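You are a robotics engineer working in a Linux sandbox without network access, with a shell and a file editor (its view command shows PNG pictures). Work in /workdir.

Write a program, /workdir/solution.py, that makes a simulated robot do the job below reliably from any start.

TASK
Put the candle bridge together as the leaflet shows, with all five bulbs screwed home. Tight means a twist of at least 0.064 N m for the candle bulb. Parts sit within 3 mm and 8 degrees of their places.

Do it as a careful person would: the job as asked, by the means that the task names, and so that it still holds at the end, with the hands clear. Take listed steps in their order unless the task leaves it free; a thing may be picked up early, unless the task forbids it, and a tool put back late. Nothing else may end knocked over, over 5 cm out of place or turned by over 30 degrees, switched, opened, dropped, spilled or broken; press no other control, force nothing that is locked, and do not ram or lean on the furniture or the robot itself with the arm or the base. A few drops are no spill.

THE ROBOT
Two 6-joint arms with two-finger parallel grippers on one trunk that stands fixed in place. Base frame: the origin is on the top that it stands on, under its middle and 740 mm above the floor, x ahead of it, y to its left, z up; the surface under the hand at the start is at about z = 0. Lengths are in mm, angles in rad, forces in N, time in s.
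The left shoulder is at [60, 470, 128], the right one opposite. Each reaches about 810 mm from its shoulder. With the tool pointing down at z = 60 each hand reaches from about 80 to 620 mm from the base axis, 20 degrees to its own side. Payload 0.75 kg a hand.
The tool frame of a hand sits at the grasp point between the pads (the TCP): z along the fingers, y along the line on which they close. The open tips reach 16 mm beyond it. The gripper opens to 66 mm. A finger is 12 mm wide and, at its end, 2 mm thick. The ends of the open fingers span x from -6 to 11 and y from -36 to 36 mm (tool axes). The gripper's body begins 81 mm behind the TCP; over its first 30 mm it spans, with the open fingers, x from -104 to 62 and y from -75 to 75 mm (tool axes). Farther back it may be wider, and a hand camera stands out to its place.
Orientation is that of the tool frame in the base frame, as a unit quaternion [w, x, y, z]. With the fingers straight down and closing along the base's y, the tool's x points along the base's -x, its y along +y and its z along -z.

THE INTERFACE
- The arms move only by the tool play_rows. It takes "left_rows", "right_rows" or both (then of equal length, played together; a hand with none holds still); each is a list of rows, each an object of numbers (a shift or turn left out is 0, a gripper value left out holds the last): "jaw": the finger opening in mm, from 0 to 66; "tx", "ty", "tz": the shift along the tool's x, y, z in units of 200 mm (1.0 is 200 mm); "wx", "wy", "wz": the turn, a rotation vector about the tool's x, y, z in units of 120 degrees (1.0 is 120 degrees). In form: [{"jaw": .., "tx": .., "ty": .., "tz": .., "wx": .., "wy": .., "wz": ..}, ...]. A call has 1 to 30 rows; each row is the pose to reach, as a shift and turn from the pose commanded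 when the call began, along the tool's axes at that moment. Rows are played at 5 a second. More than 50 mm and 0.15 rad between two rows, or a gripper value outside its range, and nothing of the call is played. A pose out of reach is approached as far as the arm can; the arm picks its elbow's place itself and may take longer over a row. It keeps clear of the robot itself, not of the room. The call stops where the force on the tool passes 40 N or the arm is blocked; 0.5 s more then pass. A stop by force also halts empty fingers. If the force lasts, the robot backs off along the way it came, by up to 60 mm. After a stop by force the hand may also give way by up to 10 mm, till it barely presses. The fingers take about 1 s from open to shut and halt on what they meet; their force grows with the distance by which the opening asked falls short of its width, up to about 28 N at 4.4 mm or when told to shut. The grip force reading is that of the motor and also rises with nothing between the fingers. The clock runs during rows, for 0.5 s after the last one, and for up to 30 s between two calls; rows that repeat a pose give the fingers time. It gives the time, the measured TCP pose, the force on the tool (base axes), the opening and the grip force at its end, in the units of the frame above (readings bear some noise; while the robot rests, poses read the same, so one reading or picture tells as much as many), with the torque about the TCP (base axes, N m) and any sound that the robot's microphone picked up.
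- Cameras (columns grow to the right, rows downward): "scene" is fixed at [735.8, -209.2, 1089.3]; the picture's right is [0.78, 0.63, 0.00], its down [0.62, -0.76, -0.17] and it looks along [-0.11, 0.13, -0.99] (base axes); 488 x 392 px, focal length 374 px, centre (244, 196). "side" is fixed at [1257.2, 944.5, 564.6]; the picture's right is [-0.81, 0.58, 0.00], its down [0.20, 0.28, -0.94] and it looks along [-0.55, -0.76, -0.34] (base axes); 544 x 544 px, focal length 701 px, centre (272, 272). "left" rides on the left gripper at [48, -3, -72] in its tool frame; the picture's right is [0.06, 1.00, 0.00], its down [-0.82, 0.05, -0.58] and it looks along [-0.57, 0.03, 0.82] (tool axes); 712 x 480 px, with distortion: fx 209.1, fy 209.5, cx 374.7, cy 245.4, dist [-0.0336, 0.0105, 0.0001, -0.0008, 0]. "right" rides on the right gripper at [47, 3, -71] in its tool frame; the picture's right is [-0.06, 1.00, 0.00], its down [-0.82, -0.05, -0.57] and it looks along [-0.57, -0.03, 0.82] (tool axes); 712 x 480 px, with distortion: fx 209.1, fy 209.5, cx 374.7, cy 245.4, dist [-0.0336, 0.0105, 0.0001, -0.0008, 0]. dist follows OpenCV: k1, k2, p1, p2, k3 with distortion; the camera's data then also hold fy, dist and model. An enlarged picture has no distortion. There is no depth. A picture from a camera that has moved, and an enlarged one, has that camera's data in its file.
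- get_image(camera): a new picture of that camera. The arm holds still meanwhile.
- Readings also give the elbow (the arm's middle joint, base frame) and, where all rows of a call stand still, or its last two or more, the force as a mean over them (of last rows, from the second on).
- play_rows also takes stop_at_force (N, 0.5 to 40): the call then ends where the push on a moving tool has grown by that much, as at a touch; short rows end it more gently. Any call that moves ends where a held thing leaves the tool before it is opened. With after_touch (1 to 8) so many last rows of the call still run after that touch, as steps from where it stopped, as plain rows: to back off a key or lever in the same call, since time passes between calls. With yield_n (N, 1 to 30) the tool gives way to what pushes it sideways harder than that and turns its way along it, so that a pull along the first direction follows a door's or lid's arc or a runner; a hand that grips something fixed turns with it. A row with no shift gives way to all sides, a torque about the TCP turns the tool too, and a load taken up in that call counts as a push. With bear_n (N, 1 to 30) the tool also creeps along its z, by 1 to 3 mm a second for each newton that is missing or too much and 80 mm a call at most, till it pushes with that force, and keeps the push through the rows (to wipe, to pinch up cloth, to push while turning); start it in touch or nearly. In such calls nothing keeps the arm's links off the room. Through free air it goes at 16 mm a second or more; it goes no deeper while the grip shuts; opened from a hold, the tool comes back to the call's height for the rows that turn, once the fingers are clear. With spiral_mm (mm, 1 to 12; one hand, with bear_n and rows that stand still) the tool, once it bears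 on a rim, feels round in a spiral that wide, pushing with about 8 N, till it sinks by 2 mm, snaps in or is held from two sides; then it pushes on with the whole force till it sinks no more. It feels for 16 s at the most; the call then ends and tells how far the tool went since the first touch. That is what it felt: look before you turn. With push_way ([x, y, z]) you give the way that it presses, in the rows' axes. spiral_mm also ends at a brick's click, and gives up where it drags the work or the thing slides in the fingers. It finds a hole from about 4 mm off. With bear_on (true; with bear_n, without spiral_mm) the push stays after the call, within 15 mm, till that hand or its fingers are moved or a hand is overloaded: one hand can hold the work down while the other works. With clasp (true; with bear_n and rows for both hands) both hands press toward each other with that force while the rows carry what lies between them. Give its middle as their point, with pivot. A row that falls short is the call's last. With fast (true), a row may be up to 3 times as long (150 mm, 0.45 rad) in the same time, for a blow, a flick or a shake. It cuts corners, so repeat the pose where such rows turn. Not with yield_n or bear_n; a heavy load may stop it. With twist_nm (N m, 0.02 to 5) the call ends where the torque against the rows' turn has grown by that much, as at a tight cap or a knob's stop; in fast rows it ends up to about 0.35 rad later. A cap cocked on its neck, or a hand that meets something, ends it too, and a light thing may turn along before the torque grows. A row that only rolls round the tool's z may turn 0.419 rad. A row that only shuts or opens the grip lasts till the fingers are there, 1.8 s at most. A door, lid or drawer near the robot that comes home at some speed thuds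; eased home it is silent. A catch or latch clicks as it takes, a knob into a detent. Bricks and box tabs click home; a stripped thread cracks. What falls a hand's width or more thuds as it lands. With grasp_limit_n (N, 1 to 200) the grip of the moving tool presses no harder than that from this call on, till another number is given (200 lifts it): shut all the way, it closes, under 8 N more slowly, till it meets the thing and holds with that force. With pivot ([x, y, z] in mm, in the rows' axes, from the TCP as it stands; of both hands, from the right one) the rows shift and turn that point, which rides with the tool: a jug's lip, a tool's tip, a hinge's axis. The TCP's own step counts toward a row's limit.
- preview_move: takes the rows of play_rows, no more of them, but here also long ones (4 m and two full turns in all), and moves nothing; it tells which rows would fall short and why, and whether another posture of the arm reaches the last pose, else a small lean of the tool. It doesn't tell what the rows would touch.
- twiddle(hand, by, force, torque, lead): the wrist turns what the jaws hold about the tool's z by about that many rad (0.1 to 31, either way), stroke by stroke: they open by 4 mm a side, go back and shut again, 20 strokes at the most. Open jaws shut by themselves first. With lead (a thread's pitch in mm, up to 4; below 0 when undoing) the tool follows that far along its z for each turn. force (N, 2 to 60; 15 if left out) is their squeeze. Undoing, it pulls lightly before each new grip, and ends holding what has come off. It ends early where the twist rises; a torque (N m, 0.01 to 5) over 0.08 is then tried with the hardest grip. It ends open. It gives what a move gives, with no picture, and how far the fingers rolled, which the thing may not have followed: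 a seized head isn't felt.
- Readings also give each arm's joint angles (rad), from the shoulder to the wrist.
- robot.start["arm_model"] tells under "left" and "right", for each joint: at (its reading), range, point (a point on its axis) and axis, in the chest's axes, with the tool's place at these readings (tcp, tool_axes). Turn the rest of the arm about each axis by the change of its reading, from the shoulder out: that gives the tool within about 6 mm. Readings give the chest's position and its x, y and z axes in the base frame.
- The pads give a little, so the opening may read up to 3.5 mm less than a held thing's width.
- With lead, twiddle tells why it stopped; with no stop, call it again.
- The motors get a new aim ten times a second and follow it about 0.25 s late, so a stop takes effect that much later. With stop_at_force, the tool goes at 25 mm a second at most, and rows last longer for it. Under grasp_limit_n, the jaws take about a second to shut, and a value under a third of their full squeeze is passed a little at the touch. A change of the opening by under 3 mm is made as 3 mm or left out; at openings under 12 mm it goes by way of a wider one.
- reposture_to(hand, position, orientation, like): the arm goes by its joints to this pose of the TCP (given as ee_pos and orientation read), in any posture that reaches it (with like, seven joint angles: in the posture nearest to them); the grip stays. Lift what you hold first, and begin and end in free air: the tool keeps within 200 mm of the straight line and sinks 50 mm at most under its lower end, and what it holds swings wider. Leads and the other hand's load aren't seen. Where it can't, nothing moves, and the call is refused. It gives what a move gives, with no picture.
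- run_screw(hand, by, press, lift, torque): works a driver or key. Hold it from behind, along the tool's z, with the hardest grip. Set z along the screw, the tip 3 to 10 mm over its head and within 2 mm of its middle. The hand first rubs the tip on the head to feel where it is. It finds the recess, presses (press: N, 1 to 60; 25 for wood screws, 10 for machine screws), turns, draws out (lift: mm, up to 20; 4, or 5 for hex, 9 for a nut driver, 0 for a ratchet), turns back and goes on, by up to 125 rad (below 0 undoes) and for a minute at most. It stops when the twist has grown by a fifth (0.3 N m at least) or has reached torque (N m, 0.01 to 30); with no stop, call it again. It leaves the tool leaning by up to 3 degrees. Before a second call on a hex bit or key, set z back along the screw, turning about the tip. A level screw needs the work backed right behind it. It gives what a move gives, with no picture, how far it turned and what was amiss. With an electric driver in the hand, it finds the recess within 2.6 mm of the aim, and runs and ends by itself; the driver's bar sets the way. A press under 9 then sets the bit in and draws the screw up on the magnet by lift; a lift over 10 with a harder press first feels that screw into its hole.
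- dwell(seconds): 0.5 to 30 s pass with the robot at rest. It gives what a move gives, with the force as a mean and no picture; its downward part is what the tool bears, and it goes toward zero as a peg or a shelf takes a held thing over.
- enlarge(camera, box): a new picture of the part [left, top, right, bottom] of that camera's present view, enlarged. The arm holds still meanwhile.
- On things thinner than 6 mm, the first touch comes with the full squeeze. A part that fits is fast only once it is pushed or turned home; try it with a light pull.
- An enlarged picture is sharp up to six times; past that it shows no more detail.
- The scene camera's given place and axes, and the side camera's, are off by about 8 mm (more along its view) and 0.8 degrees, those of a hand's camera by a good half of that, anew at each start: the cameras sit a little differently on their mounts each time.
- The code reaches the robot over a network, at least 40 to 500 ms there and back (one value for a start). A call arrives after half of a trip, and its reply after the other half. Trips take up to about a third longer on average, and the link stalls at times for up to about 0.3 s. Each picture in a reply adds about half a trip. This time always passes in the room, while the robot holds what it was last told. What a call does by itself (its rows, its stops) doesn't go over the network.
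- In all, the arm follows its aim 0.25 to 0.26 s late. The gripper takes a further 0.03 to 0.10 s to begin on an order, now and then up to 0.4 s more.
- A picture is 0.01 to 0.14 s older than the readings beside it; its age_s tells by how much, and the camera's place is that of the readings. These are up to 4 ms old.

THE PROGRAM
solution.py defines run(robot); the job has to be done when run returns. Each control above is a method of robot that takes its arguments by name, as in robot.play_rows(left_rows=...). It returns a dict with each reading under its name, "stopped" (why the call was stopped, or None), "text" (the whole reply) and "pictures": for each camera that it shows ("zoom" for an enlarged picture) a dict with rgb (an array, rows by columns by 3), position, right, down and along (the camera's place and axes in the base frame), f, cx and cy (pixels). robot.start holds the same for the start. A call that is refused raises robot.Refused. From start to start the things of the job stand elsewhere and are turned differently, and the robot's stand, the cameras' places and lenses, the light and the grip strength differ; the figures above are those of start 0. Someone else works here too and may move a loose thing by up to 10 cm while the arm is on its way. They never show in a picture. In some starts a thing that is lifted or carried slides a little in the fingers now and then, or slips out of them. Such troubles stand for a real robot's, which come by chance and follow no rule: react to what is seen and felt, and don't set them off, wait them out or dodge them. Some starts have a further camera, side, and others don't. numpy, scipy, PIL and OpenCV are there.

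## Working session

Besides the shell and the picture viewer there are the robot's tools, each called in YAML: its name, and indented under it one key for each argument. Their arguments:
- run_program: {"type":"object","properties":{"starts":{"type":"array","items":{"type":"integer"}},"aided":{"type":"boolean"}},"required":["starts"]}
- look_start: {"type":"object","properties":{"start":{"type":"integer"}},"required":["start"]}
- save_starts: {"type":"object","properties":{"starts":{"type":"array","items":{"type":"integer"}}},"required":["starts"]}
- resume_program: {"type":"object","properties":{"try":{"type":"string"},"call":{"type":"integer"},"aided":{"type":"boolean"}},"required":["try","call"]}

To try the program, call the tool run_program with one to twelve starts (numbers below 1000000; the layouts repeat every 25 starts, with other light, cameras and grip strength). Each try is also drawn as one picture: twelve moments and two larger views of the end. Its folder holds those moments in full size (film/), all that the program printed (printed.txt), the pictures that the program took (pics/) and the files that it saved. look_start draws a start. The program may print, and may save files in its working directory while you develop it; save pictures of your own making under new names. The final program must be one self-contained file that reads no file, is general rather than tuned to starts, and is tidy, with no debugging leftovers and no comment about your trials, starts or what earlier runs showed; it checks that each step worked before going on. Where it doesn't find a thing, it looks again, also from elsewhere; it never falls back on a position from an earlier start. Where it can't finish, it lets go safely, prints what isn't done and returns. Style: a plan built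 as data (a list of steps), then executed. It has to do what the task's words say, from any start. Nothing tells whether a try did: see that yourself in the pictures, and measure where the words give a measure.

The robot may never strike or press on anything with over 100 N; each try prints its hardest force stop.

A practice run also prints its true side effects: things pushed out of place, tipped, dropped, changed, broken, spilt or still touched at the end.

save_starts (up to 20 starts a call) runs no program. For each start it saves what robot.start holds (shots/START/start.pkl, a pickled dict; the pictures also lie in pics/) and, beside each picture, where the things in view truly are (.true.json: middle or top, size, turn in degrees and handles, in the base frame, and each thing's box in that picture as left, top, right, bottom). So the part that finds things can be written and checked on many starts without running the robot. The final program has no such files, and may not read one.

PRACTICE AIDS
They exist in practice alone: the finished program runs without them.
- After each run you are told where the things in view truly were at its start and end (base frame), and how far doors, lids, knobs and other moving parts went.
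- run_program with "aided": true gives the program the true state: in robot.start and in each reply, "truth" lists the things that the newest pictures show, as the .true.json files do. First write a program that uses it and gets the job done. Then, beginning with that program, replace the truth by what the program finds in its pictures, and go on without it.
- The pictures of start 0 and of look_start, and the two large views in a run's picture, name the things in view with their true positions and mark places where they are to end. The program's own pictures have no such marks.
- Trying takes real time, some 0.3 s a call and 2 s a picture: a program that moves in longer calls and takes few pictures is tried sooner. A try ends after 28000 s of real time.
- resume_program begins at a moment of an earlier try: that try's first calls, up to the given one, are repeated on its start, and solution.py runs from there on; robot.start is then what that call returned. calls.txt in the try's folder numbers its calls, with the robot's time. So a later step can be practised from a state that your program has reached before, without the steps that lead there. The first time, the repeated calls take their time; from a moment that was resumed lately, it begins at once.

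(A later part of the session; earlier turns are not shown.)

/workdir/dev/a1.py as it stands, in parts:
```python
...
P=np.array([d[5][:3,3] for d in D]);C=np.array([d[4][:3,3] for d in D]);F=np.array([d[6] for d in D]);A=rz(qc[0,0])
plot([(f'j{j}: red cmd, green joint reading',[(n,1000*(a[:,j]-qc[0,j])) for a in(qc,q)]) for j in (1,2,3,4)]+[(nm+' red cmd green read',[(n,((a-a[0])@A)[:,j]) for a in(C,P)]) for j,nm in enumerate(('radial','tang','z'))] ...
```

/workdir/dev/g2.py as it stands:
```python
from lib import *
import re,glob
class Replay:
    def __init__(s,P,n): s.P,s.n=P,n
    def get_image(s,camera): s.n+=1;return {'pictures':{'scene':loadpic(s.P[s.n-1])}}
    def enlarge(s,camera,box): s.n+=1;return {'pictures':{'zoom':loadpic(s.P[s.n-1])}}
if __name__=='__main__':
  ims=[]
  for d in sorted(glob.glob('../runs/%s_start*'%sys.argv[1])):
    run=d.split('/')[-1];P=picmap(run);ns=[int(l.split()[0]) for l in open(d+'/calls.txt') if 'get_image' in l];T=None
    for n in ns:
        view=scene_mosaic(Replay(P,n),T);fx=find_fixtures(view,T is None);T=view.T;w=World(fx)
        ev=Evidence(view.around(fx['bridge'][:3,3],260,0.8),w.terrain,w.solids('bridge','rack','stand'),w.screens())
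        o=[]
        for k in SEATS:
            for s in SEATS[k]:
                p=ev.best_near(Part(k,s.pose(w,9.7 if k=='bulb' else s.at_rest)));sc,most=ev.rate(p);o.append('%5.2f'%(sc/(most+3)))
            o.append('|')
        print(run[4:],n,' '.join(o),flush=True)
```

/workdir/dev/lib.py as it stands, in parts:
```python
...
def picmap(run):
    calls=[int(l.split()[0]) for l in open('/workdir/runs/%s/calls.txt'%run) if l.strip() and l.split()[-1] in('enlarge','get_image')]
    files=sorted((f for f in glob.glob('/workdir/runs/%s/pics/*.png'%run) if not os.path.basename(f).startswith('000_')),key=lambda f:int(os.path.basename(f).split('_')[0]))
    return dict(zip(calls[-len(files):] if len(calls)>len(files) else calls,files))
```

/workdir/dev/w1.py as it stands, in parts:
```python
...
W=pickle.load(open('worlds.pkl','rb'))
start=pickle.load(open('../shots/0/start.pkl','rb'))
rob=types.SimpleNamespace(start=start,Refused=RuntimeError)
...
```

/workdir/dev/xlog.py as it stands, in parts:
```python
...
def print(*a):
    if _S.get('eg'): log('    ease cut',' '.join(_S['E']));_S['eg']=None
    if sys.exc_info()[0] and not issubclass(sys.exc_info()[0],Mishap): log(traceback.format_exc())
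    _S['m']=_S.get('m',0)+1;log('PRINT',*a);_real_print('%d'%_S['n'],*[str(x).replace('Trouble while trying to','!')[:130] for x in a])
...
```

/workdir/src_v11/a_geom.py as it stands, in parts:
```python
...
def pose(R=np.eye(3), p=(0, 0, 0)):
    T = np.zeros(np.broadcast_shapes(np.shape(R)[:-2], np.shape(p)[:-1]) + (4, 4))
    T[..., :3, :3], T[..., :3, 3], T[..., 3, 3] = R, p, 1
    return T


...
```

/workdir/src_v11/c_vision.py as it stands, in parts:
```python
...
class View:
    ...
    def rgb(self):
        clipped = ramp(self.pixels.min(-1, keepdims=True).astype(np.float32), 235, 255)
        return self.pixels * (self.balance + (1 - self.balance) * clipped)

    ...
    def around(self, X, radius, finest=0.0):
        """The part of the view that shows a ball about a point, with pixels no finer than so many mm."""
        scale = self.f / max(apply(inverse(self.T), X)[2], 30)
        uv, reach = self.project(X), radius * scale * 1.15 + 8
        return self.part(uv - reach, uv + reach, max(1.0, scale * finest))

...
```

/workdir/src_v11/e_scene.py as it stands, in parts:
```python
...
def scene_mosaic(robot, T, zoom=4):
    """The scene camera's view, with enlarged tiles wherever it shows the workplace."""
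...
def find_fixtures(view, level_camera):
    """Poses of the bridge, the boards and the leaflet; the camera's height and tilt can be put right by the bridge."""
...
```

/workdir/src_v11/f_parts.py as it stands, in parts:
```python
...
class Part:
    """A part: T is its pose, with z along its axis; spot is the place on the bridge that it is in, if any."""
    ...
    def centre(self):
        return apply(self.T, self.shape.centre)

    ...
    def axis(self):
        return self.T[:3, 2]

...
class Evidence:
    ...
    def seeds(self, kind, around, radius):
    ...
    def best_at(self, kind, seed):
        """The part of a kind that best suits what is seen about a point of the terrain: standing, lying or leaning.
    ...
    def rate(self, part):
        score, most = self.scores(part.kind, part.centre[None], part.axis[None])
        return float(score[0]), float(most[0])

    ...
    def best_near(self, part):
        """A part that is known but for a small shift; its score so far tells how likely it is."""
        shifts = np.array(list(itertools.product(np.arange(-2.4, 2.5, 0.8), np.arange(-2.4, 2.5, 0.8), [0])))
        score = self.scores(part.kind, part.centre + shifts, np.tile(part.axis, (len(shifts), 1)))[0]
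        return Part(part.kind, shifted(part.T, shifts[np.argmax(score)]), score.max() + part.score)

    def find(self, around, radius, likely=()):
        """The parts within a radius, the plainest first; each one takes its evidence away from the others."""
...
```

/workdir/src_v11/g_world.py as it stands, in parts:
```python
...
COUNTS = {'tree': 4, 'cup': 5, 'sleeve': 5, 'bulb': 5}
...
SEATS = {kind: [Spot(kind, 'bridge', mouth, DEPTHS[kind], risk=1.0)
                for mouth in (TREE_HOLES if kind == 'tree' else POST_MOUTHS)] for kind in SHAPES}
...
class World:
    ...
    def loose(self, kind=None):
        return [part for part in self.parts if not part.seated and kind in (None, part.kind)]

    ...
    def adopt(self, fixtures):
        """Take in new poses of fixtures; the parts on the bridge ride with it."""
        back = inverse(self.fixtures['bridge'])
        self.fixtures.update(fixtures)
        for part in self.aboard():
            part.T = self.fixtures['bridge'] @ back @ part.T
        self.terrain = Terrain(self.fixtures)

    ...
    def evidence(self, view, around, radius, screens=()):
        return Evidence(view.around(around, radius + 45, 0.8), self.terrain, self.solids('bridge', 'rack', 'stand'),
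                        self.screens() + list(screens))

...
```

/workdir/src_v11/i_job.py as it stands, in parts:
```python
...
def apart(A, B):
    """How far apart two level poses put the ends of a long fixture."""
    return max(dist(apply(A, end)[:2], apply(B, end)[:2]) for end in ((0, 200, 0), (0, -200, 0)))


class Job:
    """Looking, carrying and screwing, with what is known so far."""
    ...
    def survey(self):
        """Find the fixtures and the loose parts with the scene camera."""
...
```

run_program:
  starts: [615,700,703,705,706,709,712,714,715,719,722,723]
  aided: false

```text
start 615: the program ran to its end; ended at 2456 s after 1428 calls; force stops 0; side effects: none; picture: runs/050_start615/film.png
truly, at the start (base frame, mm): candle bridge middle [441.0, 0.0, 79.0], turned 89.0 degrees; drip cup middle [441.0, -401.0, 18.0], turned -88.0 degrees; candle sleeve middle [670.0, -375.0, 42.0], turned 167.0 degrees; drip cup middle [579.0, -247.0, 13.0], turned -151.0 degrees; candle sleeve middle [589.0, -355.0, 42.0], turned -110.0 degrees; drip cup middle [517.0, -303.0, 18.0], turned 90.0 degrees; candle sleeve middle [379.0, -394.0, 42.0], turned 106.0 degrees; drip cup middle [417.0, -305.0, 18.0], turned -159.0 degrees; candle sleeve middle [463.0, -234.0, 28.0], turned 29.0 degrees; drip cup middle [324.0, -302.0, 6.0], turned 117.0 degrees; candle sleeve middle [353.0, -232.0, 30.0], turned 90.0 degrees; wooden tree middle [537.0, 226.0, 24.0], turned 147.0 degrees; wooden tree middle [547.0, 290.0, 32.0], turned 90.0 degrees; wooden tree middle [483.0, 290.0, 32.0], turned 90.0 degrees; wooden tree middle [419.0, 290.0, 32.0], turned 90.0 degrees; candle bulb middle [535.0, 407.0, 28.0], turned -120.0 degrees
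truly, at the end (base frame, mm): candle bridge middle [441.0, 1.0, 79.0], turned 89.0 degrees; drip cup middle [423.0, 84.0, 75.0], turned 41.0 degrees; candle sleeve middle [426.0, 166.0, 78.0], turned -81.0 degrees; drip cup middle [426.0, 166.0, 51.0], turned -118.0 degrees; candle sleeve middle [424.0, 84.0, 102.0], turned 17.0 degrees; drip cup middle [421.0, 1.0, 99.0], turned 124.0 degrees; candle sleeve middle [422.0, 1.0, 126.0], turned 179.0 degrees; drip cup middle [418.0, -164.0, 51.0], turned 102.0 degrees; candle sleeve middle [417.0, -163.0, 78.0], turned -91.0 degrees; drip cup middle [419.0, -81.0, 75.0], turned 138.0 degrees; candle sleeve middle [419.0, -81.0, 102.0], turned 93.0 degrees; wooden tree middle [472.0, -42.0, 33.0], turned -166.0 degrees; wooden tree middle [474.0, 43.0, 33.0], turned 73.0 degrees; wooden tree middle [470.0, -125.0, 33.0], turned 133.0 degrees; wooden tree middle [476.0, 125.0, 33.0], turned 73.0 degrees; candle bulb middle [419.0, -81.0, 151.0], turned -85.0 degrees
Trouble while trying to put a cup in place 1: the right arm was stopped: stopped in row 6 (right hand): the held thing left the tool; the commanded pose is now the measured one

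start 700: the program ran to its end; ended at 1753 s after 1177 calls; force stops 0; side effects: none; picture: runs/050_start700/film.png
truly, at the start (base frame, mm): candle bridge middle [460.0, 0.0, 79.0], turned 90.0 degrees; drip cup middle [662.0, -250.0, 15.0], turned 31.0 degrees; candle sleeve middle [343.0, -444.0, 10.0], turned 150.0 degrees; drip cup middle [584.0, -248.0, 14.0], turned 147.0 degrees; candle sleeve middle [579.0, -375.0, 42.0], turned 90.0 degrees; drip cup middle [515.0, -300.0, 18.0], turned 90.0 degrees; candle sleeve middle [480.0, -230.0, 28.0], turned -3.0 degrees; drip cup middle [423.0, -284.0, 18.0], turned -152.0 degrees; candle sleeve middle [423.0, -350.0, 42.0], turned 176.0 degrees; drip cup middle [309.0, -228.0, 6.0], turned -8.0 degrees; candle sleeve middle [314.0, -366.0, 30.0], turned 178.0 degrees; wooden tree middle [582.0, 207.0, 24.0], turned 65.0 degrees; wooden tree middle [561.0, 294.0, 32.0], turned 88.0 degrees; wooden tree middle [532.0, 209.0, 9.0], turned -2.0 degrees; wooden tree middle [601.0, 244.0, 24.0], turned -101.0 degrees; candle bulb middle [642.0, 209.0, 9.0], turned 1.0 degrees
truly, at the end (base frame, mm): candle bridge middle [460.0, 0.0, 79.0], turned 90.0 degrees; drip cup middle [440.0, -166.0, 51.0], turned -19.0 degrees; candle sleeve middle [343.0, -444.0, 10.0], turned 150.0 degrees; drip cup middle [440.0, 82.0, 75.0], turned 108.0 degrees; candle sleeve middle [440.0, 82.0, 102.0], turned 33.0 degrees; drip cup middle [439.0, 165.0, 51.0], turned 111.0 degrees; candle sleeve middle [440.0, 165.0, 78.0], turned -49.0 degrees; drip cup middle [441.0, 0.0, 99.0], turned -93.0 degrees; candle sleeve middle [440.0, 0.0, 126.0], turned -127.0 degrees; drip cup middle [440.0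, -83.0, 75.0], turned -6.0 degrees; candle sleeve middle [440.0, -83.0, 102.0], turned -167.0 degrees; wooden tree middle [491.0, 42.0, 33.0], turned -50.0 degrees; wooden tree middle [491.0, -42.0, 33.0], turned 117.0 degrees; wooden tree middle [491.0, 125.0, 33.0], turned 45.0 degrees; wooden tree middle [491.0, -125.0, 33.0], turned 25.0 degrees; candle bulb middle [642.0, 209.0, 9.0], turned 1.0 degrees
Trouble while trying to put a cup in place 5: the grip on a cup reads 0.0 mm
Not done: find a sleeve for place 1
Not done: put a sleeve in place 1
Not done: check the sleeves
Not done: put a bulb in place 1
Not done: screw bulb 1 home
Not done: put a bulb in place 2
Not done: screw bulb 2 home
Not done: put a bulb in place 3
Not done: screw bulb 3 home
Not done: put a bulb in place 4
Not done: screw bulb 4 home
Not done: put a bulb in place 5
Not done: screw bulb 5 home
Not done: check the bulbs
Not done: look the finished bridge over

start 703: the program ran to its end; ended at 1898 s after 1181 calls; force stops 0; side effects: none; picture: runs/050_start703/film.png
truly, at the start (base frame, mm): candle bridge middle [429.0, 9.0, 79.0], turned 95.0 degrees; drip cup middle [676.0, -430.0, 12.0], turned 79.0 degrees; candle sleeve middle [628.0, -262.0, 42.0], turned 139.0 degrees; drip cup middle [579.0, -300.0, 18.0], turned 90.0 degrees; candle sleeve middle [571.0, -358.0, 42.0], turned -76.0 degrees; drip cup middle [515.0, -300.0, 18.0], turned 90.0 degrees; candle sleeve middle [408.0, -386.0, 42.0], turned 134.0 degrees; drip cup middle [441.0, -321.0, 18.0], turned -113.0 degrees; candle sleeve middle [520.0, -219.0, 10.0], turned 1.0 degrees; drip cup middle [311.0, -287.0, 6.0], turned 76.0 degrees; candle sleeve middle [315.0, -349.0, 30.0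], turned -179.0 degrees; wooden tree middle [596.0, 215.0, 24.0], turned -16.0 degrees; wooden tree middle [538.0, 218.0, 24.0], turned 137.0 degrees; wooden tree middle [483.0, 290.0, 32.0], turned 90.0 degrees; wooden tree middle [419.0, 290.0, 32.0], turned 90.0 degrees; candle bulb middle [685.0, 311.0, 28.0], turned 103.0 degrees
truly, at the end (base frame, mm): candle bridge middle [431.0, 9.0, 79.0], turned 95.0 degrees; drip cup middle [396.0, 172.0, 51.0], turned -133.0 degrees; candle sleeve middle [396.0, 172.0, 78.0], turned -143.0 degrees; drip cup middle [419.0, -74.0, 75.0], turned 93.0 degrees; candle sleeve middle [404.0, 89.0, 102.0], turned -118.0 degrees; drip cup middle [404.0, 90.0, 75.0], turned 145.0 degrees; candle sleeve middle [411.0, 8.0, 126.0], turned 141.0 degrees; drip cup middle [411.0, 8.0, 99.0], turned -44.0 degrees; candle sleeve middle [426.0, -156.0, 78.0], turned -137.0 degrees; drip cup middle [426.0, -156.0, 51.0], turned 22.0 degrees; candle sleeve middle [419.0, -74.0, 102.0], turned -160.0 degrees; wooden tree middle [465.0, -29.0, 33.0], turned -40.0 degrees; wooden tree middle [458.0, 54.0, 33.0], turned 122.0 degrees; wooden tree middle [473.0, -112.0, 33.0], turned 127.0 degrees; wooden tree middle [450.0, 136.0, 33.0], turned 123.0 degrees; candle bulb middle [396.0, 172.0, 127.0], turned 66.0 degrees

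start 705: the program ran to its end; ended at 2434 s after 1430 calls; force stops 0; side effects: none; picture: runs/050_start705/film.png
truly, at the start (base frame, mm): candle bridge middle [451.0, 3.0, 79.0], turned 88.0 degrees; drip cup middle [603.0, -487.0, 6.0], turned -101.0 degrees; candle sleeve middle [493.0, -457.0, 10.0], turned 1.0 degrees; drip cup middle [579.0, -300.0, 18.0], turned 90.0 degrees; candle sleeve middle [577.0, -238.0, 30.0], turned 108.0 degrees; drip cup middle [515.0, -300.0, 18.0], turned 90.0 degrees; candle sleeve middle [431.0, -321.0, 42.0], turned -152.0 degrees; drip cup middle [459.0, -258.0, 18.0], turned -65.0 degrees; candle sleeve middle [530.0, -347.0, 42.0], turned -12.0 degrees; drip cup middle [307.0, -246.0, 6.0], turned -142.0 degrees; candle sleeve middle [369.0, -373.0, 42.0], turned -155.0 degrees; wooden tree middle [611.0, 290.0, 32.0], turned 90.0 degrees; wooden tree middle [501.0, 235.0, 17.0], turned -68.0 degrees; wooden tree middle [539.0, 240.0, 24.0], turned -160.0 degrees; wooden tree middle [419.0, 290.0, 32.0], turned 90.0 degrees; candle bulb middle [561.0, 406.0, 28.0], turned 123.0 degrees
truly, at the end (base frame, mm): candle bridge middle [447.0, -1.0, 79.0], turned 89.0 degrees; drip cup middle [431.0, 164.0, 51.0], turned -93.0 degrees; candle sleeve middle [431.0, 164.0, 78.0], turned 145.0 degrees; drip cup middle [427.0, -83.0, 75.0], turned 62.0 degrees; candle sleeve middle [430.0, 82.0, 102.0], turned 44.0 degrees; drip cup middle [430.0, 82.0, 75.0], turned 6.0 degrees; candle sleeve middle [426.0, -83.0, 102.0], turned -134.0 degrees; drip cup middle [425.0, -165.0, 51.0], turned -47.0 degrees; candle sleeve middle [428.0, -1.0, 126.0], turned 5.0 degrees; drip cup middle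 [428.0, -1.0, 99.0], turned -170.0 degrees; candle sleeve middle [425.0, -166.0, 78.0], turned -146.0 degrees; wooden tree middle [479.0, 40.0, 33.0], turned -40.0 degrees; wooden tree middle [481.0, 123.0, 33.0], turned -75.0 degrees; wooden tree middle [477.0, -44.0, 33.0], turned -53.0 degrees; wooden tree middle [476.0, -127.0, 33.0], turned 157.0 degrees; candle bulb middle [427.0, -1.0, 175.0], turned 174.0 degrees
Trouble while trying to put a cup in place 2: a cup is not where it was

start 706: the program ran to its end; ended at 2369 s after 1371 calls; force stops 0; side effects: none; picture: runs/050_start706/film.png
truly, at the start (base frame, mm): candle bridge middle [460.0, 0.0, 79.0], turned 90.0 degrees; drip cup middle [688.0, -309.0, 12.0], turned 176.0 degrees; candle sleeve middle [591.0, -462.0, 10.0], turned 174.0 degrees; drip cup middle [578.0, -263.0, 18.0], turned 73.0 degrees; candle sleeve middle [579.0, -375.0, 42.0], turned 90.0 degrees; drip cup middle [515.0, -300.0, 18.0], turned 90.0 degrees; candle sleeve middle [488.0, -376.0, 42.0], turned -68.0 degrees; drip cup middle [451.0, -300.0, 18.0], turned 90.0 degrees; candle sleeve middle [493.0, -229.0, 27.0], turned 118.0 degrees; drip cup middle [340.0, -318.0, 12.0], turned 28.0 degrees; candle sleeve middle [302.0, -257.0, 30.0], turned 175.0 degrees; wooden tree middle [596.0, 217.0, 24.0], turned -118.0 degrees; wooden tree middle [547.0, 290.0, 32.0], turned 90.0 degrees; wooden tree middle [483.0, 290.0, 32.0], turned 90.0 degrees; wooden tree middle [427.0, 245.0, 24.0], turned -84.0 degrees; candle bulb middle [645.0, 408.0, 28.0], turned 3.0 degrees
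truly, at the end (base frame, mm): candle bridge middle [456.0, -3.0, 79.0], turned 90.0 degrees; drip cup middle [437.0, 162.0, 51.0], turned -100.0 degrees; candle sleeve middle [435.0, -169.0, 78.0], turned -26.0 degrees; drip cup middle [436.0, 78.0, 75.0], turned -150.0 degrees; candle sleeve middle [436.0, 79.0, 102.0], turned 55.0 degrees; drip cup middle [436.0, -3.0, 99.0], turned 135.0 degrees; candle sleeve middle [435.0, -3.0, 126.0], turned -64.0 degrees; drip cup middle [435.0, -86.0, 75.0], turned 115.0 degrees; candle sleeve middle [437.0, 161.0, 78.0], turned 85.0 degrees; drip cup middle [436.0, -168.0, 51.0], turned 50.0 degrees; candle sleeve middle [436.0, -86.0, 102.0], turned 150.0 degrees; wooden tree middle [487.0, -46.0, 33.0], turned -93.0 degrees; wooden tree middle [487.0, 38.0, 33.0], turned -87.0 degrees; wooden tree middle [486.0, -128.0, 33.0], turned 106.0 degrees; wooden tree middle [487.0, 121.0, 33.0], turned -117.0 degrees; candle bulb middle [436.0, 79.0, 151.0], turned 23.0 degrees

start 709: the program ran to its end; ended at 2197 s after 1341 calls; force stops 0; side effects: none; picture: runs/050_start709/film.png
truly, at the start (base frame, mm): candle bridge middle [451.0, -8.0, 79.0], turned 89.0 degrees; drip cup middle [676.0, -318.0, 18.0], turned -31.0 degrees; candle sleeve middle [475.0, -458.0, 10.0], turned -180.0 degrees; drip cup middle [586.0, -266.0, 18.0], turned 112.0 degrees; candle sleeve middle [587.0, -352.0, 42.0], turned 159.0 degrees; drip cup middle [503.0, -271.0, 18.0], turned 14.0 degrees; candle sleeve middle [545.0, -372.0, 42.0], turned -139.0 degrees; drip cup middle [429.0, -326.0, 18.0], turned 112.0 degrees; candle sleeve middle [491.0, -378.0, 42.0], turned -105.0 degrees; drip cup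 middle [323.0, -278.0, 6.0], turned 165.0 degrees; candle sleeve middle [326.0, -370.0, 30.0], turned -13.0 degrees; wooden tree middle [611.0, 290.0, 32.0], turned 90.0 degrees; wooden tree middle [610.0, 232.0, 24.0], turned 9.0 degrees; wooden tree middle [547.0, 209.0, 24.0], turned 123.0 degrees; wooden tree middle [474.0, 232.0, 13.0], turned -161.0 degrees; candle bulb middle [643.0, 360.0, 38.0], turned 90.0 degrees
truly, at the end (base frame, mm): candle bridge middle [449.0, -10.0, 79.0], turned 89.0 degrees; drip cup middle [427.0, -175.0, 51.0], turned 4.0 degrees; candle sleeve middle [430.0, 155.0, 78.0], turned 50.0 degrees; drip cup middle [430.0, 154.0, 51.0], turned -130.0 degrees; candle sleeve middle [429.0, 72.0, 102.0], turned -84.0 degrees; drip cup middle [429.0, -10.0, 99.0], turned 41.0 degrees; candle sleeve middle [428.0, -10.0, 126.0], turned -64.0 degrees; drip cup middle [428.0, -93.0, 75.0], turned 138.0 degrees; candle sleeve middle [428.0, -93.0, 102.0], turned -67.0 degrees; drip cup middle [430.0, 72.0, 75.0], turned -131.0 degrees; candle sleeve middle [427.0, -175.0, 78.0], turned 4.0 degrees; wooden tree middle [478.0, -136.0, 33.0], turned 148.0 degrees; wooden tree middle [468.0, 30.0, 37.0], turned -20.0 degrees; wooden tree middle [479.0, -53.0, 33.0], turned 164.0 degrees; wooden tree middle [481.0, 115.0, 33.0], turned -165.0 degrees; candle bulb middle [429.0, -10.0, 175.0], turned 98.0 degrees

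start 712: the program ran to its end; ended at 2308 s after 1449 calls; force stops 0; side effects: none; picture: runs/050_start712/film.png
truly, at the start (base frame, mm): candle bridge middle [460.0, 0.0, 79.0], turned 90.0 degrees; drip cup middle [682.0, -274.0, 14.0], turned 159.0 degrees; candle sleeve middle [643.0, -375.0, 42.0], turned 90.0 degrees; drip cup middle [592.0, -285.0, 18.0], turned -174.0 degrees; candle sleeve middle [579.0, -375.0, 42.0], turned 90.0 degrees; drip cup middle [428.0, -250.0, 15.0], turned -2.0 degrees; candle sleeve middle [530.0, -394.0, 42.0], turned 75.0 degrees; drip cup middle [436.0, -333.0, 18.0], turned -44.0 degrees; candle sleeve middle [538.0, -236.0, 30.0], turned -178.0 degrees; drip cup middle [309.0, -334.0, 6.0], turned 6.0 degrees; candle sleeve middle [351.0, -239.0, 30.0], turned 50.0 degrees; wooden tree middle [582.0, 201.0, 9.0], turned -160.0 degrees; wooden tree middle [553.0, 217.0, 24.0], turned 76.0 degrees; wooden tree middle [483.0, 290.0, 32.0], turned 90.0 degrees; wooden tree middle [419.0, 290.0, 32.0], turned 90.0 degrees; candle bulb middle [710.0, 229.0, 9.0], turned -126.0 degrees
truly, at the end (base frame, mm): candle bridge middle [460.0, -2.0, 79.0], turned 91.0 degrees; drip cup middle [442.0, -168.0, 51.0], turned 52.0 degrees; candle sleeve middle [439.0, 80.0, 102.0], turned 165.0 degrees; drip cup middle [438.0, 163.0, 51.0], turned -93.0 degrees; candle sleeve middle [440.0, -2.0, 126.0], turned 119.0 degrees; drip cup middle [439.0, 80.0, 75.0], turned -7.0 degrees; candle sleeve middle [438.0, 163.0, 78.0], turned 25.0 degrees; drip cup middle [441.0, -85.0, 75.0], turned -25.0 degrees; candle sleeve middle [441.0, -85.0, 102.0], turned -156.0 degrees; drip cup middle [440.0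, -2.0, 99.0], turned 85.0 degrees; candle sleeve middle [442.0, -167.0, 78.0], turned 51.0 degrees; wooden tree middle [489.0, 123.0, 33.0], turned 68.0 degrees; wooden tree middle [491.0, -43.0, 33.0], turned 114.0 degrees; wooden tree middle [490.0, 41.0, 33.0], turned 116.0 degrees; wooden tree middle [492.0, -126.0, 33.0], turned -112.0 degrees; candle bulb middle [438.0, 80.0, 151.0], turned -151.0 degrees

start 714: the program ran to its end; ended at 2204 s after 1354 calls; force stops 0; side effects: none; picture: runs/050_start714/film.png
truly, at the start (base frame, mm): candle bridge middle [460.0, 0.0, 79.0], turned 90.0 degrees; drip cup middle [643.0, -300.0, 18.0], turned 90.0 degrees; candle sleeve middle [657.0, -351.0, 42.0], turned 150.0 degrees; drip cup middle [579.0, -300.0, 18.0], turned 90.0 degrees; candle sleeve middle [579.0, -375.0, 42.0], turned 90.0 degrees; drip cup middle [564.0, -241.0, 12.0], turned 17.0 degrees; candle sleeve middle [456.0, -320.0, 42.0], turned -113.0 degrees; drip cup middle [450.0, -251.0, 16.0], turned 9.0 degrees; candle sleeve middle [462.0, -361.0, 42.0], turned 76.0 degrees; drip cup middle [342.0, -242.0, 6.0], turned 4.0 degrees; candle sleeve middle [309.0, -317.0, 30.0], turned -157.0 degrees; wooden tree middle [611.0, 290.0, 32.0], turned 90.0 degrees; wooden tree middle [467.0, 235.0, 16.0], turned -8.0 degrees; wooden tree middle [545.0, 160.0, 9.0], turned -28.0 degrees; wooden tree middle [419.0, 290.0, 32.0], turned 90.0 degrees; candle bulb middle [624.0, 242.0, 28.0], turned 176.0 degrees
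truly, at the end (base frame, mm): candle bridge middle [457.0, 1.0, 79.0], turned 90.0 degrees; drip cup middle [438.0, -82.0, 75.0], turned 161.0 degrees; candle sleeve middle [437.0, 83.0, 102.0], turned 166.0 degrees; drip cup middle [436.0, 167.0, 51.0], turned 145.0 degrees; candle sleeve middle [437.0, 166.0, 78.0], turned 77.0 degrees; drip cup middle [438.0, -163.0, 51.0], turned 11.0 degrees; candle sleeve middle [438.0, -81.0, 102.0], turned -87.0 degrees; drip cup middle [437.0, 84.0, 75.0], turned 10.0 degrees; candle sleeve middle [438.0, 1.0, 126.0], turned 82.0 degrees; drip cup middle [438.0, 1.0, 99.0], turned 60.0 degrees; candle sleeve middle [438.0, -164.0, 78.0], turned -147.0 degrees; wooden tree middle [489.0, -40.0, 33.0], turned 131.0 degrees; wooden tree middle [489.0, -123.0, 33.0], turned 112.0 degrees; wooden tree middle [488.0, 127.0, 33.0], turned 168.0 degrees; wooden tree middle [488.0, 43.0, 33.0], turned 141.0 degrees; candle bulb middle [437.0, 84.0, 151.0], turned -147.0 degrees
Trouble while trying to put a cup in place 1: a cup is not where it was

start 715: the program ran to its end; ended at 2258 s after 1374 calls; force stops 0; side effects: none; picture: runs/050_start715/film.png
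truly, at the start (base frame, mm): candle bridge middle [441.0, 0.0, 79.0], turned 89.0 degrees; drip cup middle [441.0, -401.0, 18.0], turned -88.0 degrees; candle sleeve middle [670.0, -375.0, 42.0], turned 167.0 degrees; drip cup middle [579.0, -247.0, 13.0], turned -151.0 degrees; candle sleeve middle [589.0, -355.0, 42.0], turned -110.0 degrees; drip cup middle [517.0, -303.0, 18.0], turned 90.0 degrees; candle sleeve middle [379.0, -394.0, 42.0], turned 106.0 degrees; drip cup middle [417.0, -305.0, 18.0], turned -159.0 degrees; candle sleeve middle [463.0, -234.0, 28.0], turned 29.0 degrees; drip cup middle [324.0, -302.0, 6.0], turned 117.0 degrees; candle sleeve middle [353.0, -232.0, 30.0], turned 90.0 degrees; wooden tree middle [537.0, 226.0, 24.0], turned 147.0 degrees; wooden tree middle [547.0, 290.0, 32.0], turned 90.0 degrees; wooden tree middle [483.0, 290.0, 32.0], turned 90.0 degrees; wooden tree middle [419.0, 290.0, 32.0], turned 90.0 degrees; candle bulb middle [535.0, 407.0, 28.0], turned -120.0 degrees
truly, at the end (base frame, mm): candle bridge middle [441.0, -1.0, 79.0], turned 89.0 degrees; drip cup middle [422.0, 82.0, 75.0], turned 38.0 degrees; candle sleeve middle [423.0, 165.0, 78.0], turned -90.0 degrees; drip cup middle [423.0, 165.0, 51.0], turned -155.0 degrees; candle sleeve middle [421.0, 82.0, 102.0], turned 12.0 degrees; drip cup middle [421.0, 0.0, 99.0], turned 124.0 degrees; candle sleeve middle [421.0, 0.0, 126.0], turned -179.0 degrees; drip cup middle [419.0, -165.0, 51.0], turned -161.0 degrees; candle sleeve middle [419.0, -165.0, 78.0], turned 123.0 degrees; drip cup middle [420.0, -82.0, 75.0], turned 124.0 degrees; candle sleeve middle [420.0, -83.0, 102.0], turned 102.0 degrees; wooden tree middle [471.0, -42.0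, 33.0], turned -166.0 degrees; wooden tree middle [472.0, 41.0, 33.0], turned 92.0 degrees; wooden tree middle [470.0, -126.0, 33.0], turned 158.0 degrees; wooden tree middle [473.0, 124.0, 33.0], turned 32.0 degrees; candle bulb middle [420.0, -83.0, 151.0], turned -134.0 degrees

start 719: the program ran to its end; ended at 2292 s after 1384 calls; force stops 0; side effects: none; picture: runs/050_start719/film.png
truly, at the start (base frame, mm): candle bridge middle [448.0, -6.0, 79.0], turned 91.0 degrees; drip cup middle [684.0, -310.0, 13.0], turned -66.0 degrees; candle sleeve middle [422.0, -465.0, 10.0], turned -176.0 degrees; drip cup middle [579.0, -300.0, 18.0], turned 90.0 degrees; candle sleeve middle [579.0, -375.0, 42.0], turned 90.0 degrees; drip cup middle [495.0, -268.0, 18.0], turned -102.0 degrees; candle sleeve middle [492.0, -357.0, 42.0], turned -83.0 degrees; drip cup middle [441.0, -260.0, 18.0], turned -4.0 degrees; candle sleeve middle [473.0, -320.0, 42.0], turned 97.0 degrees; drip cup middle [337.0, -233.0, 6.0], turned 63.0 degrees; candle sleeve middle [339.0, -291.0, 30.0], turned 29.0 degrees; wooden tree middle [611.0, 209.0, 24.0], turned -4.0 degrees; wooden tree middle [545.0, 314.0, 32.0], turned 85.0 degrees; wooden tree middle [555.0, 207.0, 24.0], turned -127.0 degrees; wooden tree middle [417.0, 325.0, 32.0], turned 85.0 degrees; candle bulb middle [647.0, 375.0, 38.0], turned 85.0 degrees
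truly, at the end (base frame, mm): candle bridge middle [448.0, -7.0, 79.0], turned 91.0 degrees; drip cup middle [431.0, -173.0, 51.0], turned -67.0 degrees; candle sleeve middle [432.0, -172.0, 78.0], turned 117.0 degrees; drip cup middle [426.0, 158.0, 51.0], turned 139.0 degrees; candle sleeve middle [426.0, 158.0, 78.0], turned 162.0 degrees; drip cup middle [427.0, 75.0, 75.0], turned 57.0 degrees; candle sleeve middle [428.0, -7.0, 126.0], turned -17.0 degrees; drip cup middle [429.0, -7.0, 99.0], turned 90.0 degrees; candle sleeve middle [427.0, 75.0, 102.0], turned -119.0 degrees; drip cup middle [430.0, -90.0, 75.0], turned 25.0 degrees; candle sleeve middle [430.0, -90.0, 102.0], turned 44.0 degrees; wooden tree middle [480.0, -49.0, 33.0], turned 42.0 degrees; wooden tree middle [481.0, -132.0, 33.0], turned 46.0 degrees; wooden tree middle [478.0, 35.0, 33.0], turned -132.0 degrees; wooden tree middle [476.0, 118.0, 33.0], turned 106.0 degrees; candle bulb middle [430.0, -90.0, 151.0], turned -22.0 degrees

start 722: the program ran to its end; ended at 2064 s after 1258 calls; force stops 0; side effects: none; picture: runs/050_start722/film.png
truly, at the start (base frame, mm): candle bridge middle [447.0, -8.0, 79.0], turned 94.0 degrees; drip cup middle [673.0, -279.0, 18.0], turned -89.0 degrees; candle sleeve middle [653.0, -404.0, 42.0], turned -16.0 degrees; drip cup middle [591.0, -246.0, 13.0], turned -177.0 degrees; candle sleeve middle [579.0, -375.0, 42.0], turned 90.0 degrees; drip cup middle [525.0, -270.0, 18.0], turned -24.0 degrees; candle sleeve middle [515.0, -375.0, 42.0], turned 90.0 degrees; drip cup middle [451.0, -300.0, 18.0], turned 90.0 degrees; candle sleeve middle [406.0, -274.0, 42.0], turned -143.0 degrees; drip cup middle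 [338.0, -273.0, 11.0], turned -57.0 degrees; candle sleeve middle [342.0, -346.0, 30.0], turned 169.0 degrees; wooden tree middle [611.0, 290.0, 32.0], turned 90.0 degrees; wooden tree middle [547.0, 290.0, 32.0], turned 90.0 degrees; wooden tree middle [486.0, 246.0, 24.0], turned -142.0 degrees; wooden tree middle [445.0, 233.0, 9.0], turned 145.0 degrees; candle bulb middle [549.0, 405.0, 28.0], turned 75.0 degrees
truly, at the end (base frame, mm): candle bridge middle [444.0, -7.0, 79.0], turned 94.0 degrees; drip cup middle [429.0, -90.0, 75.0], turned -60.0 degrees; candle sleeve middle [418.0, 74.0, 102.0], turned -30.0 degrees; drip cup middle [436.0, -172.0, 51.0], turned 159.0 degrees; candle sleeve middle [424.0, -8.0, 126.0], turned 122.0 degrees; drip cup middle [413.0, 156.0, 51.0], turned -8.0 degrees; candle sleeve middle [412.0, 156.0, 78.0], turned 46.0 degrees; drip cup middle [424.0, -8.0, 99.0], turned 50.0 degrees; candle sleeve middle [429.0, -91.0, 102.0], turned -136.0 degrees; drip cup middle [418.0, 74.0, 75.0], turned 167.0 degrees; candle sleeve middle [436.0, -173.0, 78.0], turned -177.0 degrees; wooden tree middle [477.0, -47.0, 33.0], turned 80.0 degrees; wooden tree middle [472.0, 37.0, 33.0], turned 86.0 degrees; wooden tree middle [483.0, -130.0, 33.0], turned -43.0 degrees; wooden tree middle [466.0, 120.0, 33.0], turned -12.0 degrees; candle bulb middle [413.0, 156.0, 127.0], turned 118.0 degrees

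start 723: the program ran to its end; ended at 2606 s after 1497 calls; force stops 0; side effects: none; picture: runs/050_start723/film.png
truly, at the start (base frame, mm): candle bridge middle [453.0, -100.0, 79.0], turned 91.0 degrees; drip cup middle [647.0, -435.0, 18.0], turned 96.0 degrees; candle sleeve middle [582.0, -513.0, 42.0], turned 103.0 degrees; drip cup middle [567.0, -356.0, 18.0], turned 53.0 degrees; candle sleeve middle [579.0, -475.0, 42.0], turned 90.0 degrees; drip cup middle [528.0, -419.0, 18.0], turned 93.0 degrees; candle sleeve middle [464.0, -330.0, 28.0], turned -153.0 degrees; drip cup middle [451.0, -400.0, 18.0], turned 90.0 degrees; candle sleeve middle [497.0, -478.0, 42.0], turned -46.0 degrees; drip cup middle [288.0, -444.0, 6.0], turned 170.0 degrees; candle sleeve middle [305.0, -373.0, 30.0], turned -178.0 degrees; wooden tree middle [544.0, 118.0, 24.0], turned -103.0 degrees; wooden tree middle [560.0, 220.0, 32.0], turned 95.0 degrees; wooden tree middle [579.0, 142.0, 24.0], turned 86.0 degrees; wooden tree middle [510.0, 139.0, 9.0], turned -180.0 degrees; candle bulb middle [713.0, 264.0, 9.0], turned 90.0 degrees
truly, at the end (base frame, mm): candle bridge middle [455.0, -102.0, 79.0], turned 91.0 degrees; drip cup middle [431.0, 63.0, 51.0], turned -165.0 degrees; candle sleeve middle [431.0, 63.0, 78.0], turned 97.0 degrees; drip cup middle [433.0, -20.0, 75.0], turned 92.0 degrees; candle sleeve middle [432.0, -20.0, 102.0], turned 143.0 degrees; drip cup middle [439.0, -267.0, 51.0], turned 108.0 degrees; candle sleeve middle [439.0, -266.0, 78.0], turned -85.0 degrees; drip cup middle [435.0, -102.0, 99.0], turned 123.0 degrees; candle sleeve middle [434.0, -102.0, 126.0], turned -1.0 degrees; drip cup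 middle [436.0, -184.0, 75.0], turned -161.0 degrees; candle sleeve middle [436.0, -184.0, 102.0], turned -167.0 degrees; wooden tree middle [486.0, -143.0, 33.0], turned -57.0 degrees; wooden tree middle [489.0, -225.0, 33.0], turned 172.0 degrees; wooden tree middle [485.0, -59.0, 33.0], turned 141.0 degrees; wooden tree middle [482.0, 24.0, 33.0], turned 136.0 degrees; candle bulb middle [430.0, 63.0, 127.0], turned 55.0 degrees
```

```bash
cd /workdir; ls runs/050_start709/film runs/050_start700/film; grep -n "get_image" runs/050_start709/calls.txt runs/050_start700/calls.txt; tail -40 runs/050_start709/calls.txt | awk '{printf "%s:%s ", $1,$4}'
```

```text
runs/050_start700/film:
00_0s.png
01_61s.png
02_117s.png
03_211s.png
04_332s.png
05_521s.png
06_722s.png
07_888s.png
08_1097s.png
09_1323s.png
10_1537s.png
11_1753s.png

runs/050_start709/film:
00_0s.png
01_61s.png
02_119s.png
03_216s.png
04_336s.png
05_527s.png
06_765s.png
07_960s.png
08_1183s.png
09_1547s.png
10_1905s.png
11_2197s.png
runs/050_start709/calls.txt:3:3 9.9 s get_image
runs/050_start709/calls.txt:1327:1327 2193.2 s get_image
runs/050_start700/calls.txt:3:3 9.8 s get_image
runs/050_start700/calls.txt:446:446 650.3 s get_image
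runs/050_start700/calls.txt:818:818 1108.2 s get_image
runs/050_start700/calls.txt:878:878 1215.5 s get_image
runs/050_start700/calls.txt:938:938 1322.9 s get_image
runs/050_start700/calls.txt:998:998 1429.2 s get_image
runs/050_start700/calls.txt:1058:1058 1536.7 s get_image
runs/050_start700/calls.txt:1118:1118 1644.1 s get_image
1302:play_rows 1303:play_rows 1304:play_rows 1305:play_rows 1306:play_rows 1307:play_rows 1308:play_rows 1309:play_rows 1310:enlarge 1311:play_rows 1312:play_rows 1313:play_rows 1314:play_rows 1315:play_rows 1316:play_rows 1317:enlarge 1318:play_rows 1319:play_rows 1320:play_rows 1321:play_rows 1322:play_rows 1323:enlarge 1324:play_rows 1325:enlarge 1326:play_rows 1327:get_image 1328:enlarge 1329:enlarge 1330:enlarge 1331:enlarge 1332:enlarge 1333:enlarge 1334:enlarge 1335:enlarge 1336:enlarge 1337:enlarge 1338:enlarge 1339:enlarge 1340:enlarge 1341:enlarge 
```

View /workdir/runs/050_start709/film.png

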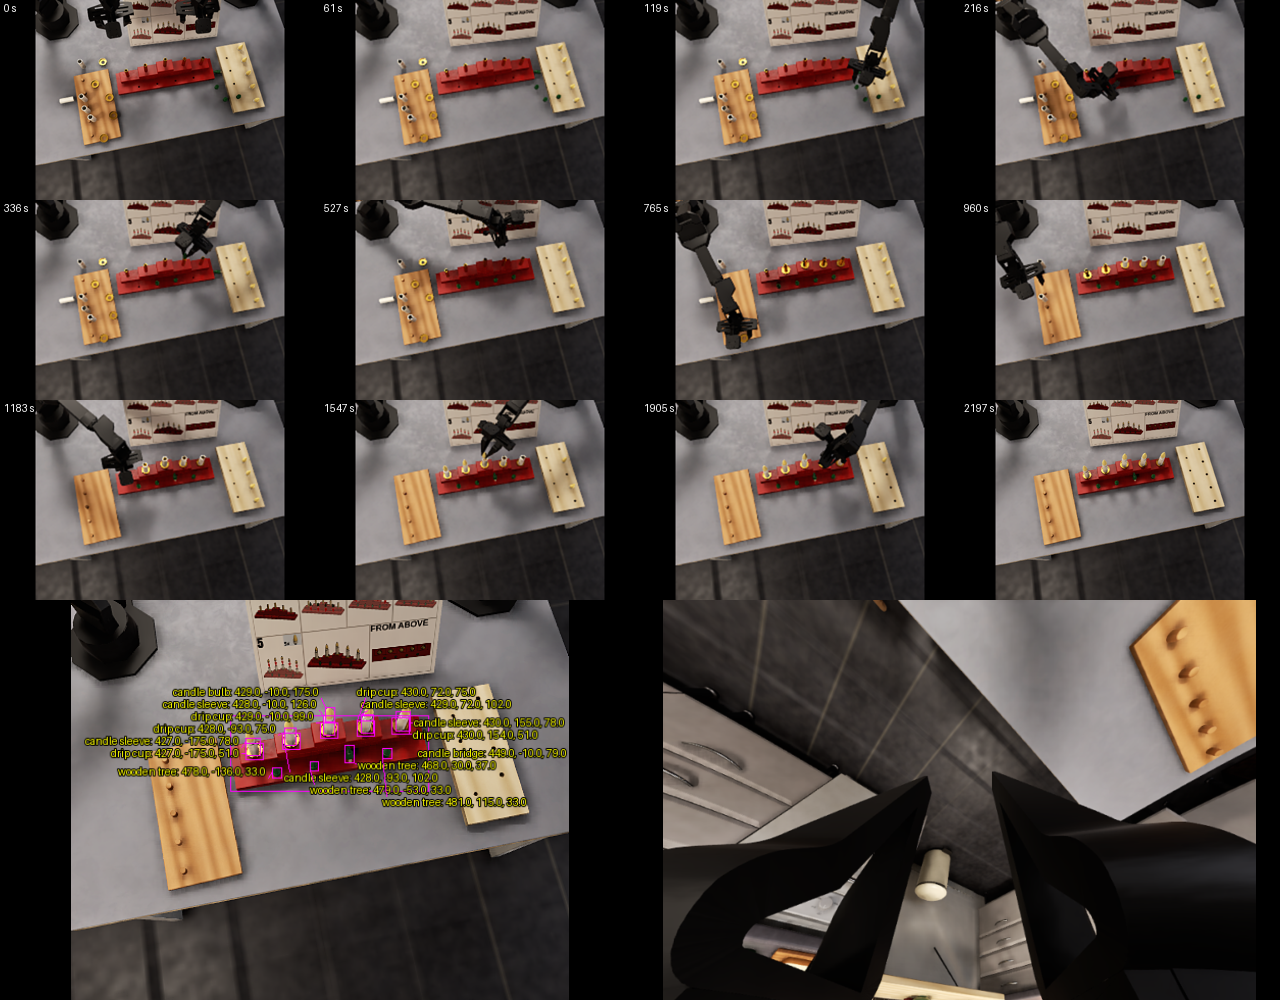

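View /workdir/runs/050_start700/film.png

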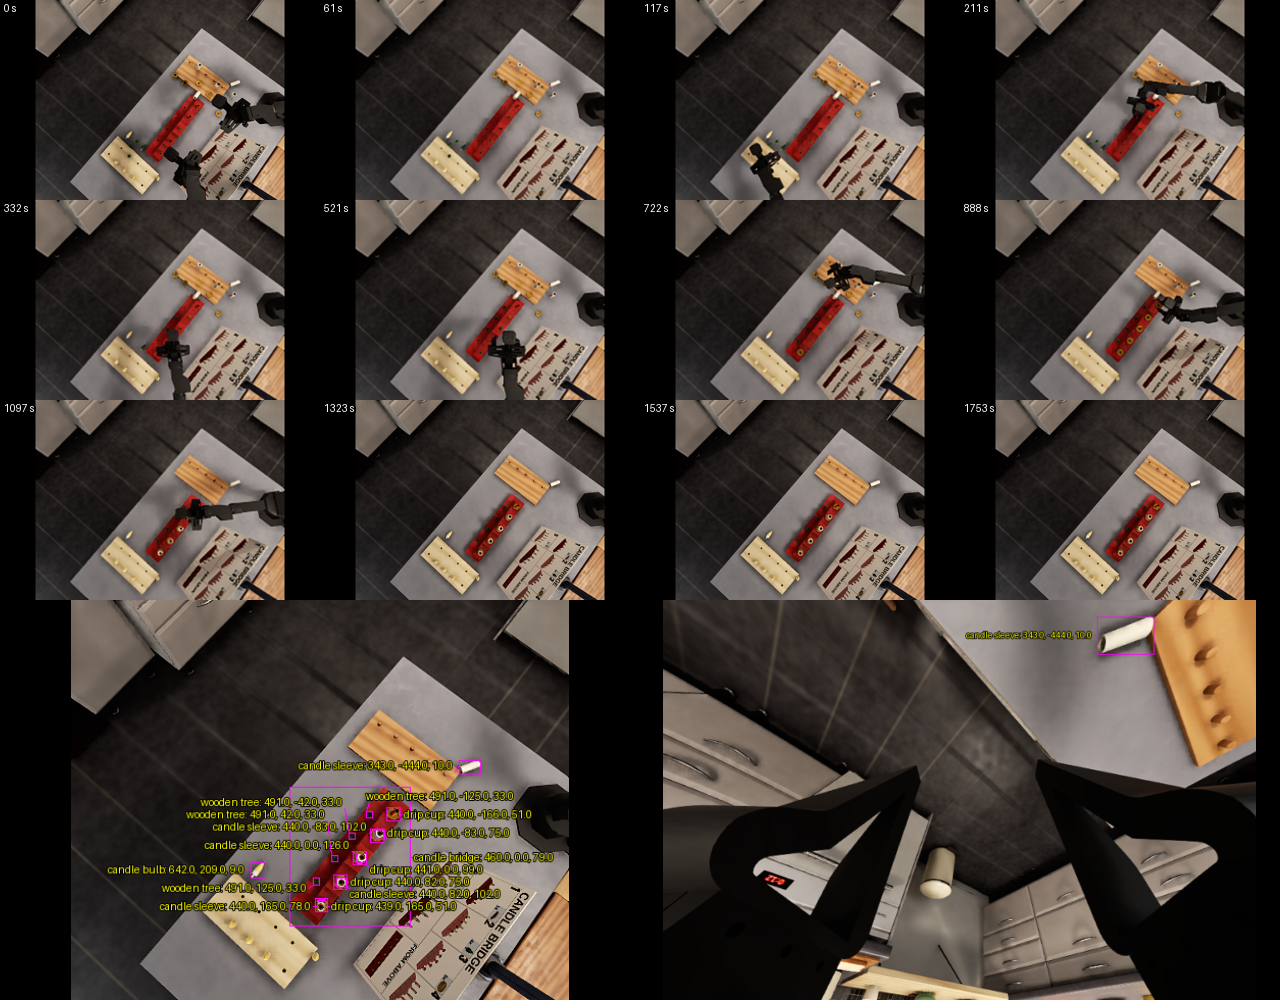

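```bash
cd /workdir/dev; cat > v3.py <<'E'
from lib import *
from g2 import Replay
run='050_start700'
d='../runs/'+run;P=picmap(run)
r=Replay(P,3);r.start=pickle.load(open('../shots/0/start.pkl','rb'))
job=Job(r);job.parked=set(job.arms);job.survey()
def show():
    for k in COUNTS:
        print(k,[(tuple(int(v) for v in p.centre),round(p.axis[2],1),round(p.share,2)) for p in job.world.loose(k)])
show()
view=scene_mosaic(Replay(P,818),job.scene_pose)
w=job.world
at=np.array([343,-444,0.])
for c,rad in ((at,60),(np.array([380,-540,0.]),170),(w.fixtures['rack'][:3,3]-(40,0,0),250)):
    ev=w.evidence(view,c,rad)
    print(c,[(p.kind,tuple(int(v) for v in p.centre),round(p.score,1),round(p.share,2)) for p in ev.find(c,rad)])
ev=w.evidence(view,at,60)
for k in ('sleeve','bulb'):
    for s in ev.seeds(k,at,75):
        p=ev.best_at(k,s)
        print(k,s.round(),p and (p.centre.round(),p.axis.round(2),round(p.score,1),ev.rate(p)))
v=view.around(at,70,0.8)
im=np.uint8(np.clip(v.rgb,0,255)) if v.rgb.max()>2 else np.uint8(v.rgb*255)
o=np.hstack([im,np.repeat(np.uint8(ev.blind*255)[...,None],3,2) if ev.blind.shape==im.shape[:2] else im])
cv2.imwrite('../m.png',cv2.resize(o[...,::-1],None,fx=3,fy=3))
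print(w.fixtures['edge'].round(2),w.fixtures['leaflet'].round(2))
E
timeout 100 python3 v3.py
```

```text
tree [((557, 305, 31), np.float64(1.0), np.float32(0.62)), ((528, 219, 8), np.float64(0.0), np.float64(0.53)), ((579, 218, 23), np.float64(1.0), np.float64(0.49)), ((598, 254, 23), np.float64(1.0), np.float64(0.39))]
cup [((309, -220, 5), np.float64(1.0), np.float64(0.73)), ((423, -275, 17), np.float64(1.0), np.float64(0.68)), ((662, -238, 16), np.float64(0.9), np.float64(0.66)), ((516, -290, 17), np.float64(1.0), np.float64(0.59)), ((584, -237, 15), np.float64(0.8), np.float64(0.56))]
sleeve [((424, -341, 41), np.float64(1.0), np.float64(0.55)), ((580, -365, 41), np.float64(1.0), np.float64(0.54)), ((315, -357, 29), np.float64(1.0), np.float64(0.52)), ((480, -219, 26), np.float64(0.5), np.float64(0.37))]
bulb [((639, 219, 9), np.float64(0.0), np.float64(0.58)), ((355, 293, 28), np.float64(1.0), np.float64(0.58)), ((526, 375, 37), np.float64(1.0), np.float32(0.5)), ((462, 377, 37), np.float64(1.0), np.float32(0.47)), ((590, 374, 37), np.float64(1.0), np.float32(0.63))]
[ 343. -444.    0.] []
[ 380. -540.    0.] []
[ 476.4  -324.93    0.  ] [('cup', (439, -157, 52), np.float64(36.0), np.float64(0.6)), ('cup', (438, -75, 73), np.float64(31.6), np.float64(0.46)), ('tree', (490, -113, 44), np.float64(14.0), np.float64(0.46))]
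[[  1.     0.     0.   728.74]
 [  0.     1.     0.     0.  ]
 [  0.     0.     1.     0.  ]
 [  0.     0.     0.     1.  ]] [[  1.     0.02   0.   253.11]
 [ -0.02   1.     0.    35.05]
 [  0.     0.     1.     0.  ]
 [  0.     0.     0.     1.  ]]
```

```bash
cd /workdir/dev; cat > v4.py <<'E'
from lib import *
from g2 import Replay
run='050_start709'
P=picmap(run)
r=Replay(P,3);r.start=pickle.load(open('../shots/9/start.pkl','rb'))
job=Job(r);job.parked=set(job.arms);job.survey()
w=job.world
view=scene_mosaic(Replay(P,1327),job.scene_pose)
fx=find_fixtures(view,False);print(apart(fx['bridge'],w.fixtures['bridge']));w.adopt({'bridge':fx['bridge']})
ev=w.evidence(view,w.fixtures['bridge'][:3,3],215)
for s in SEATS['tree']:
    p=Part('tree',s.pose(w,s.at_rest));b=ev.best_near(p);print(p.centre.round(),ev.rate(b),(b.centre-p.centre).round(1))
v=view.around(SEATS['tree'][2].pose(w,0)[:3,3],110,0.8)
im=np.uint8(np.clip(v.rgb,0,255)) if v.rgb.max()>2 else np.uint8(v.rgb*255)
cv2.imwrite('../m1.png',cv2.resize(im[...,::-1],None,fx=3,fy=3))
E
timeout 100 python3 v4.py
```

```text
4.865792944976564
[ 487. -139.   32.] (13.197547912597656, 26.948991775512695) [ 0.8 -0.8  0. ]
[489. -56.  32.] (13.9105863571167, 26.948991775512695) [0. 0. 0.]
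[491.  28.  32.] (2.1710469722747803, 26.948991775512695) [-2.4 -1.6  0. ]
[492. 110.  32.] (15.153936386108398, 26.948991775512695) [0.8 0.  0. ]
```

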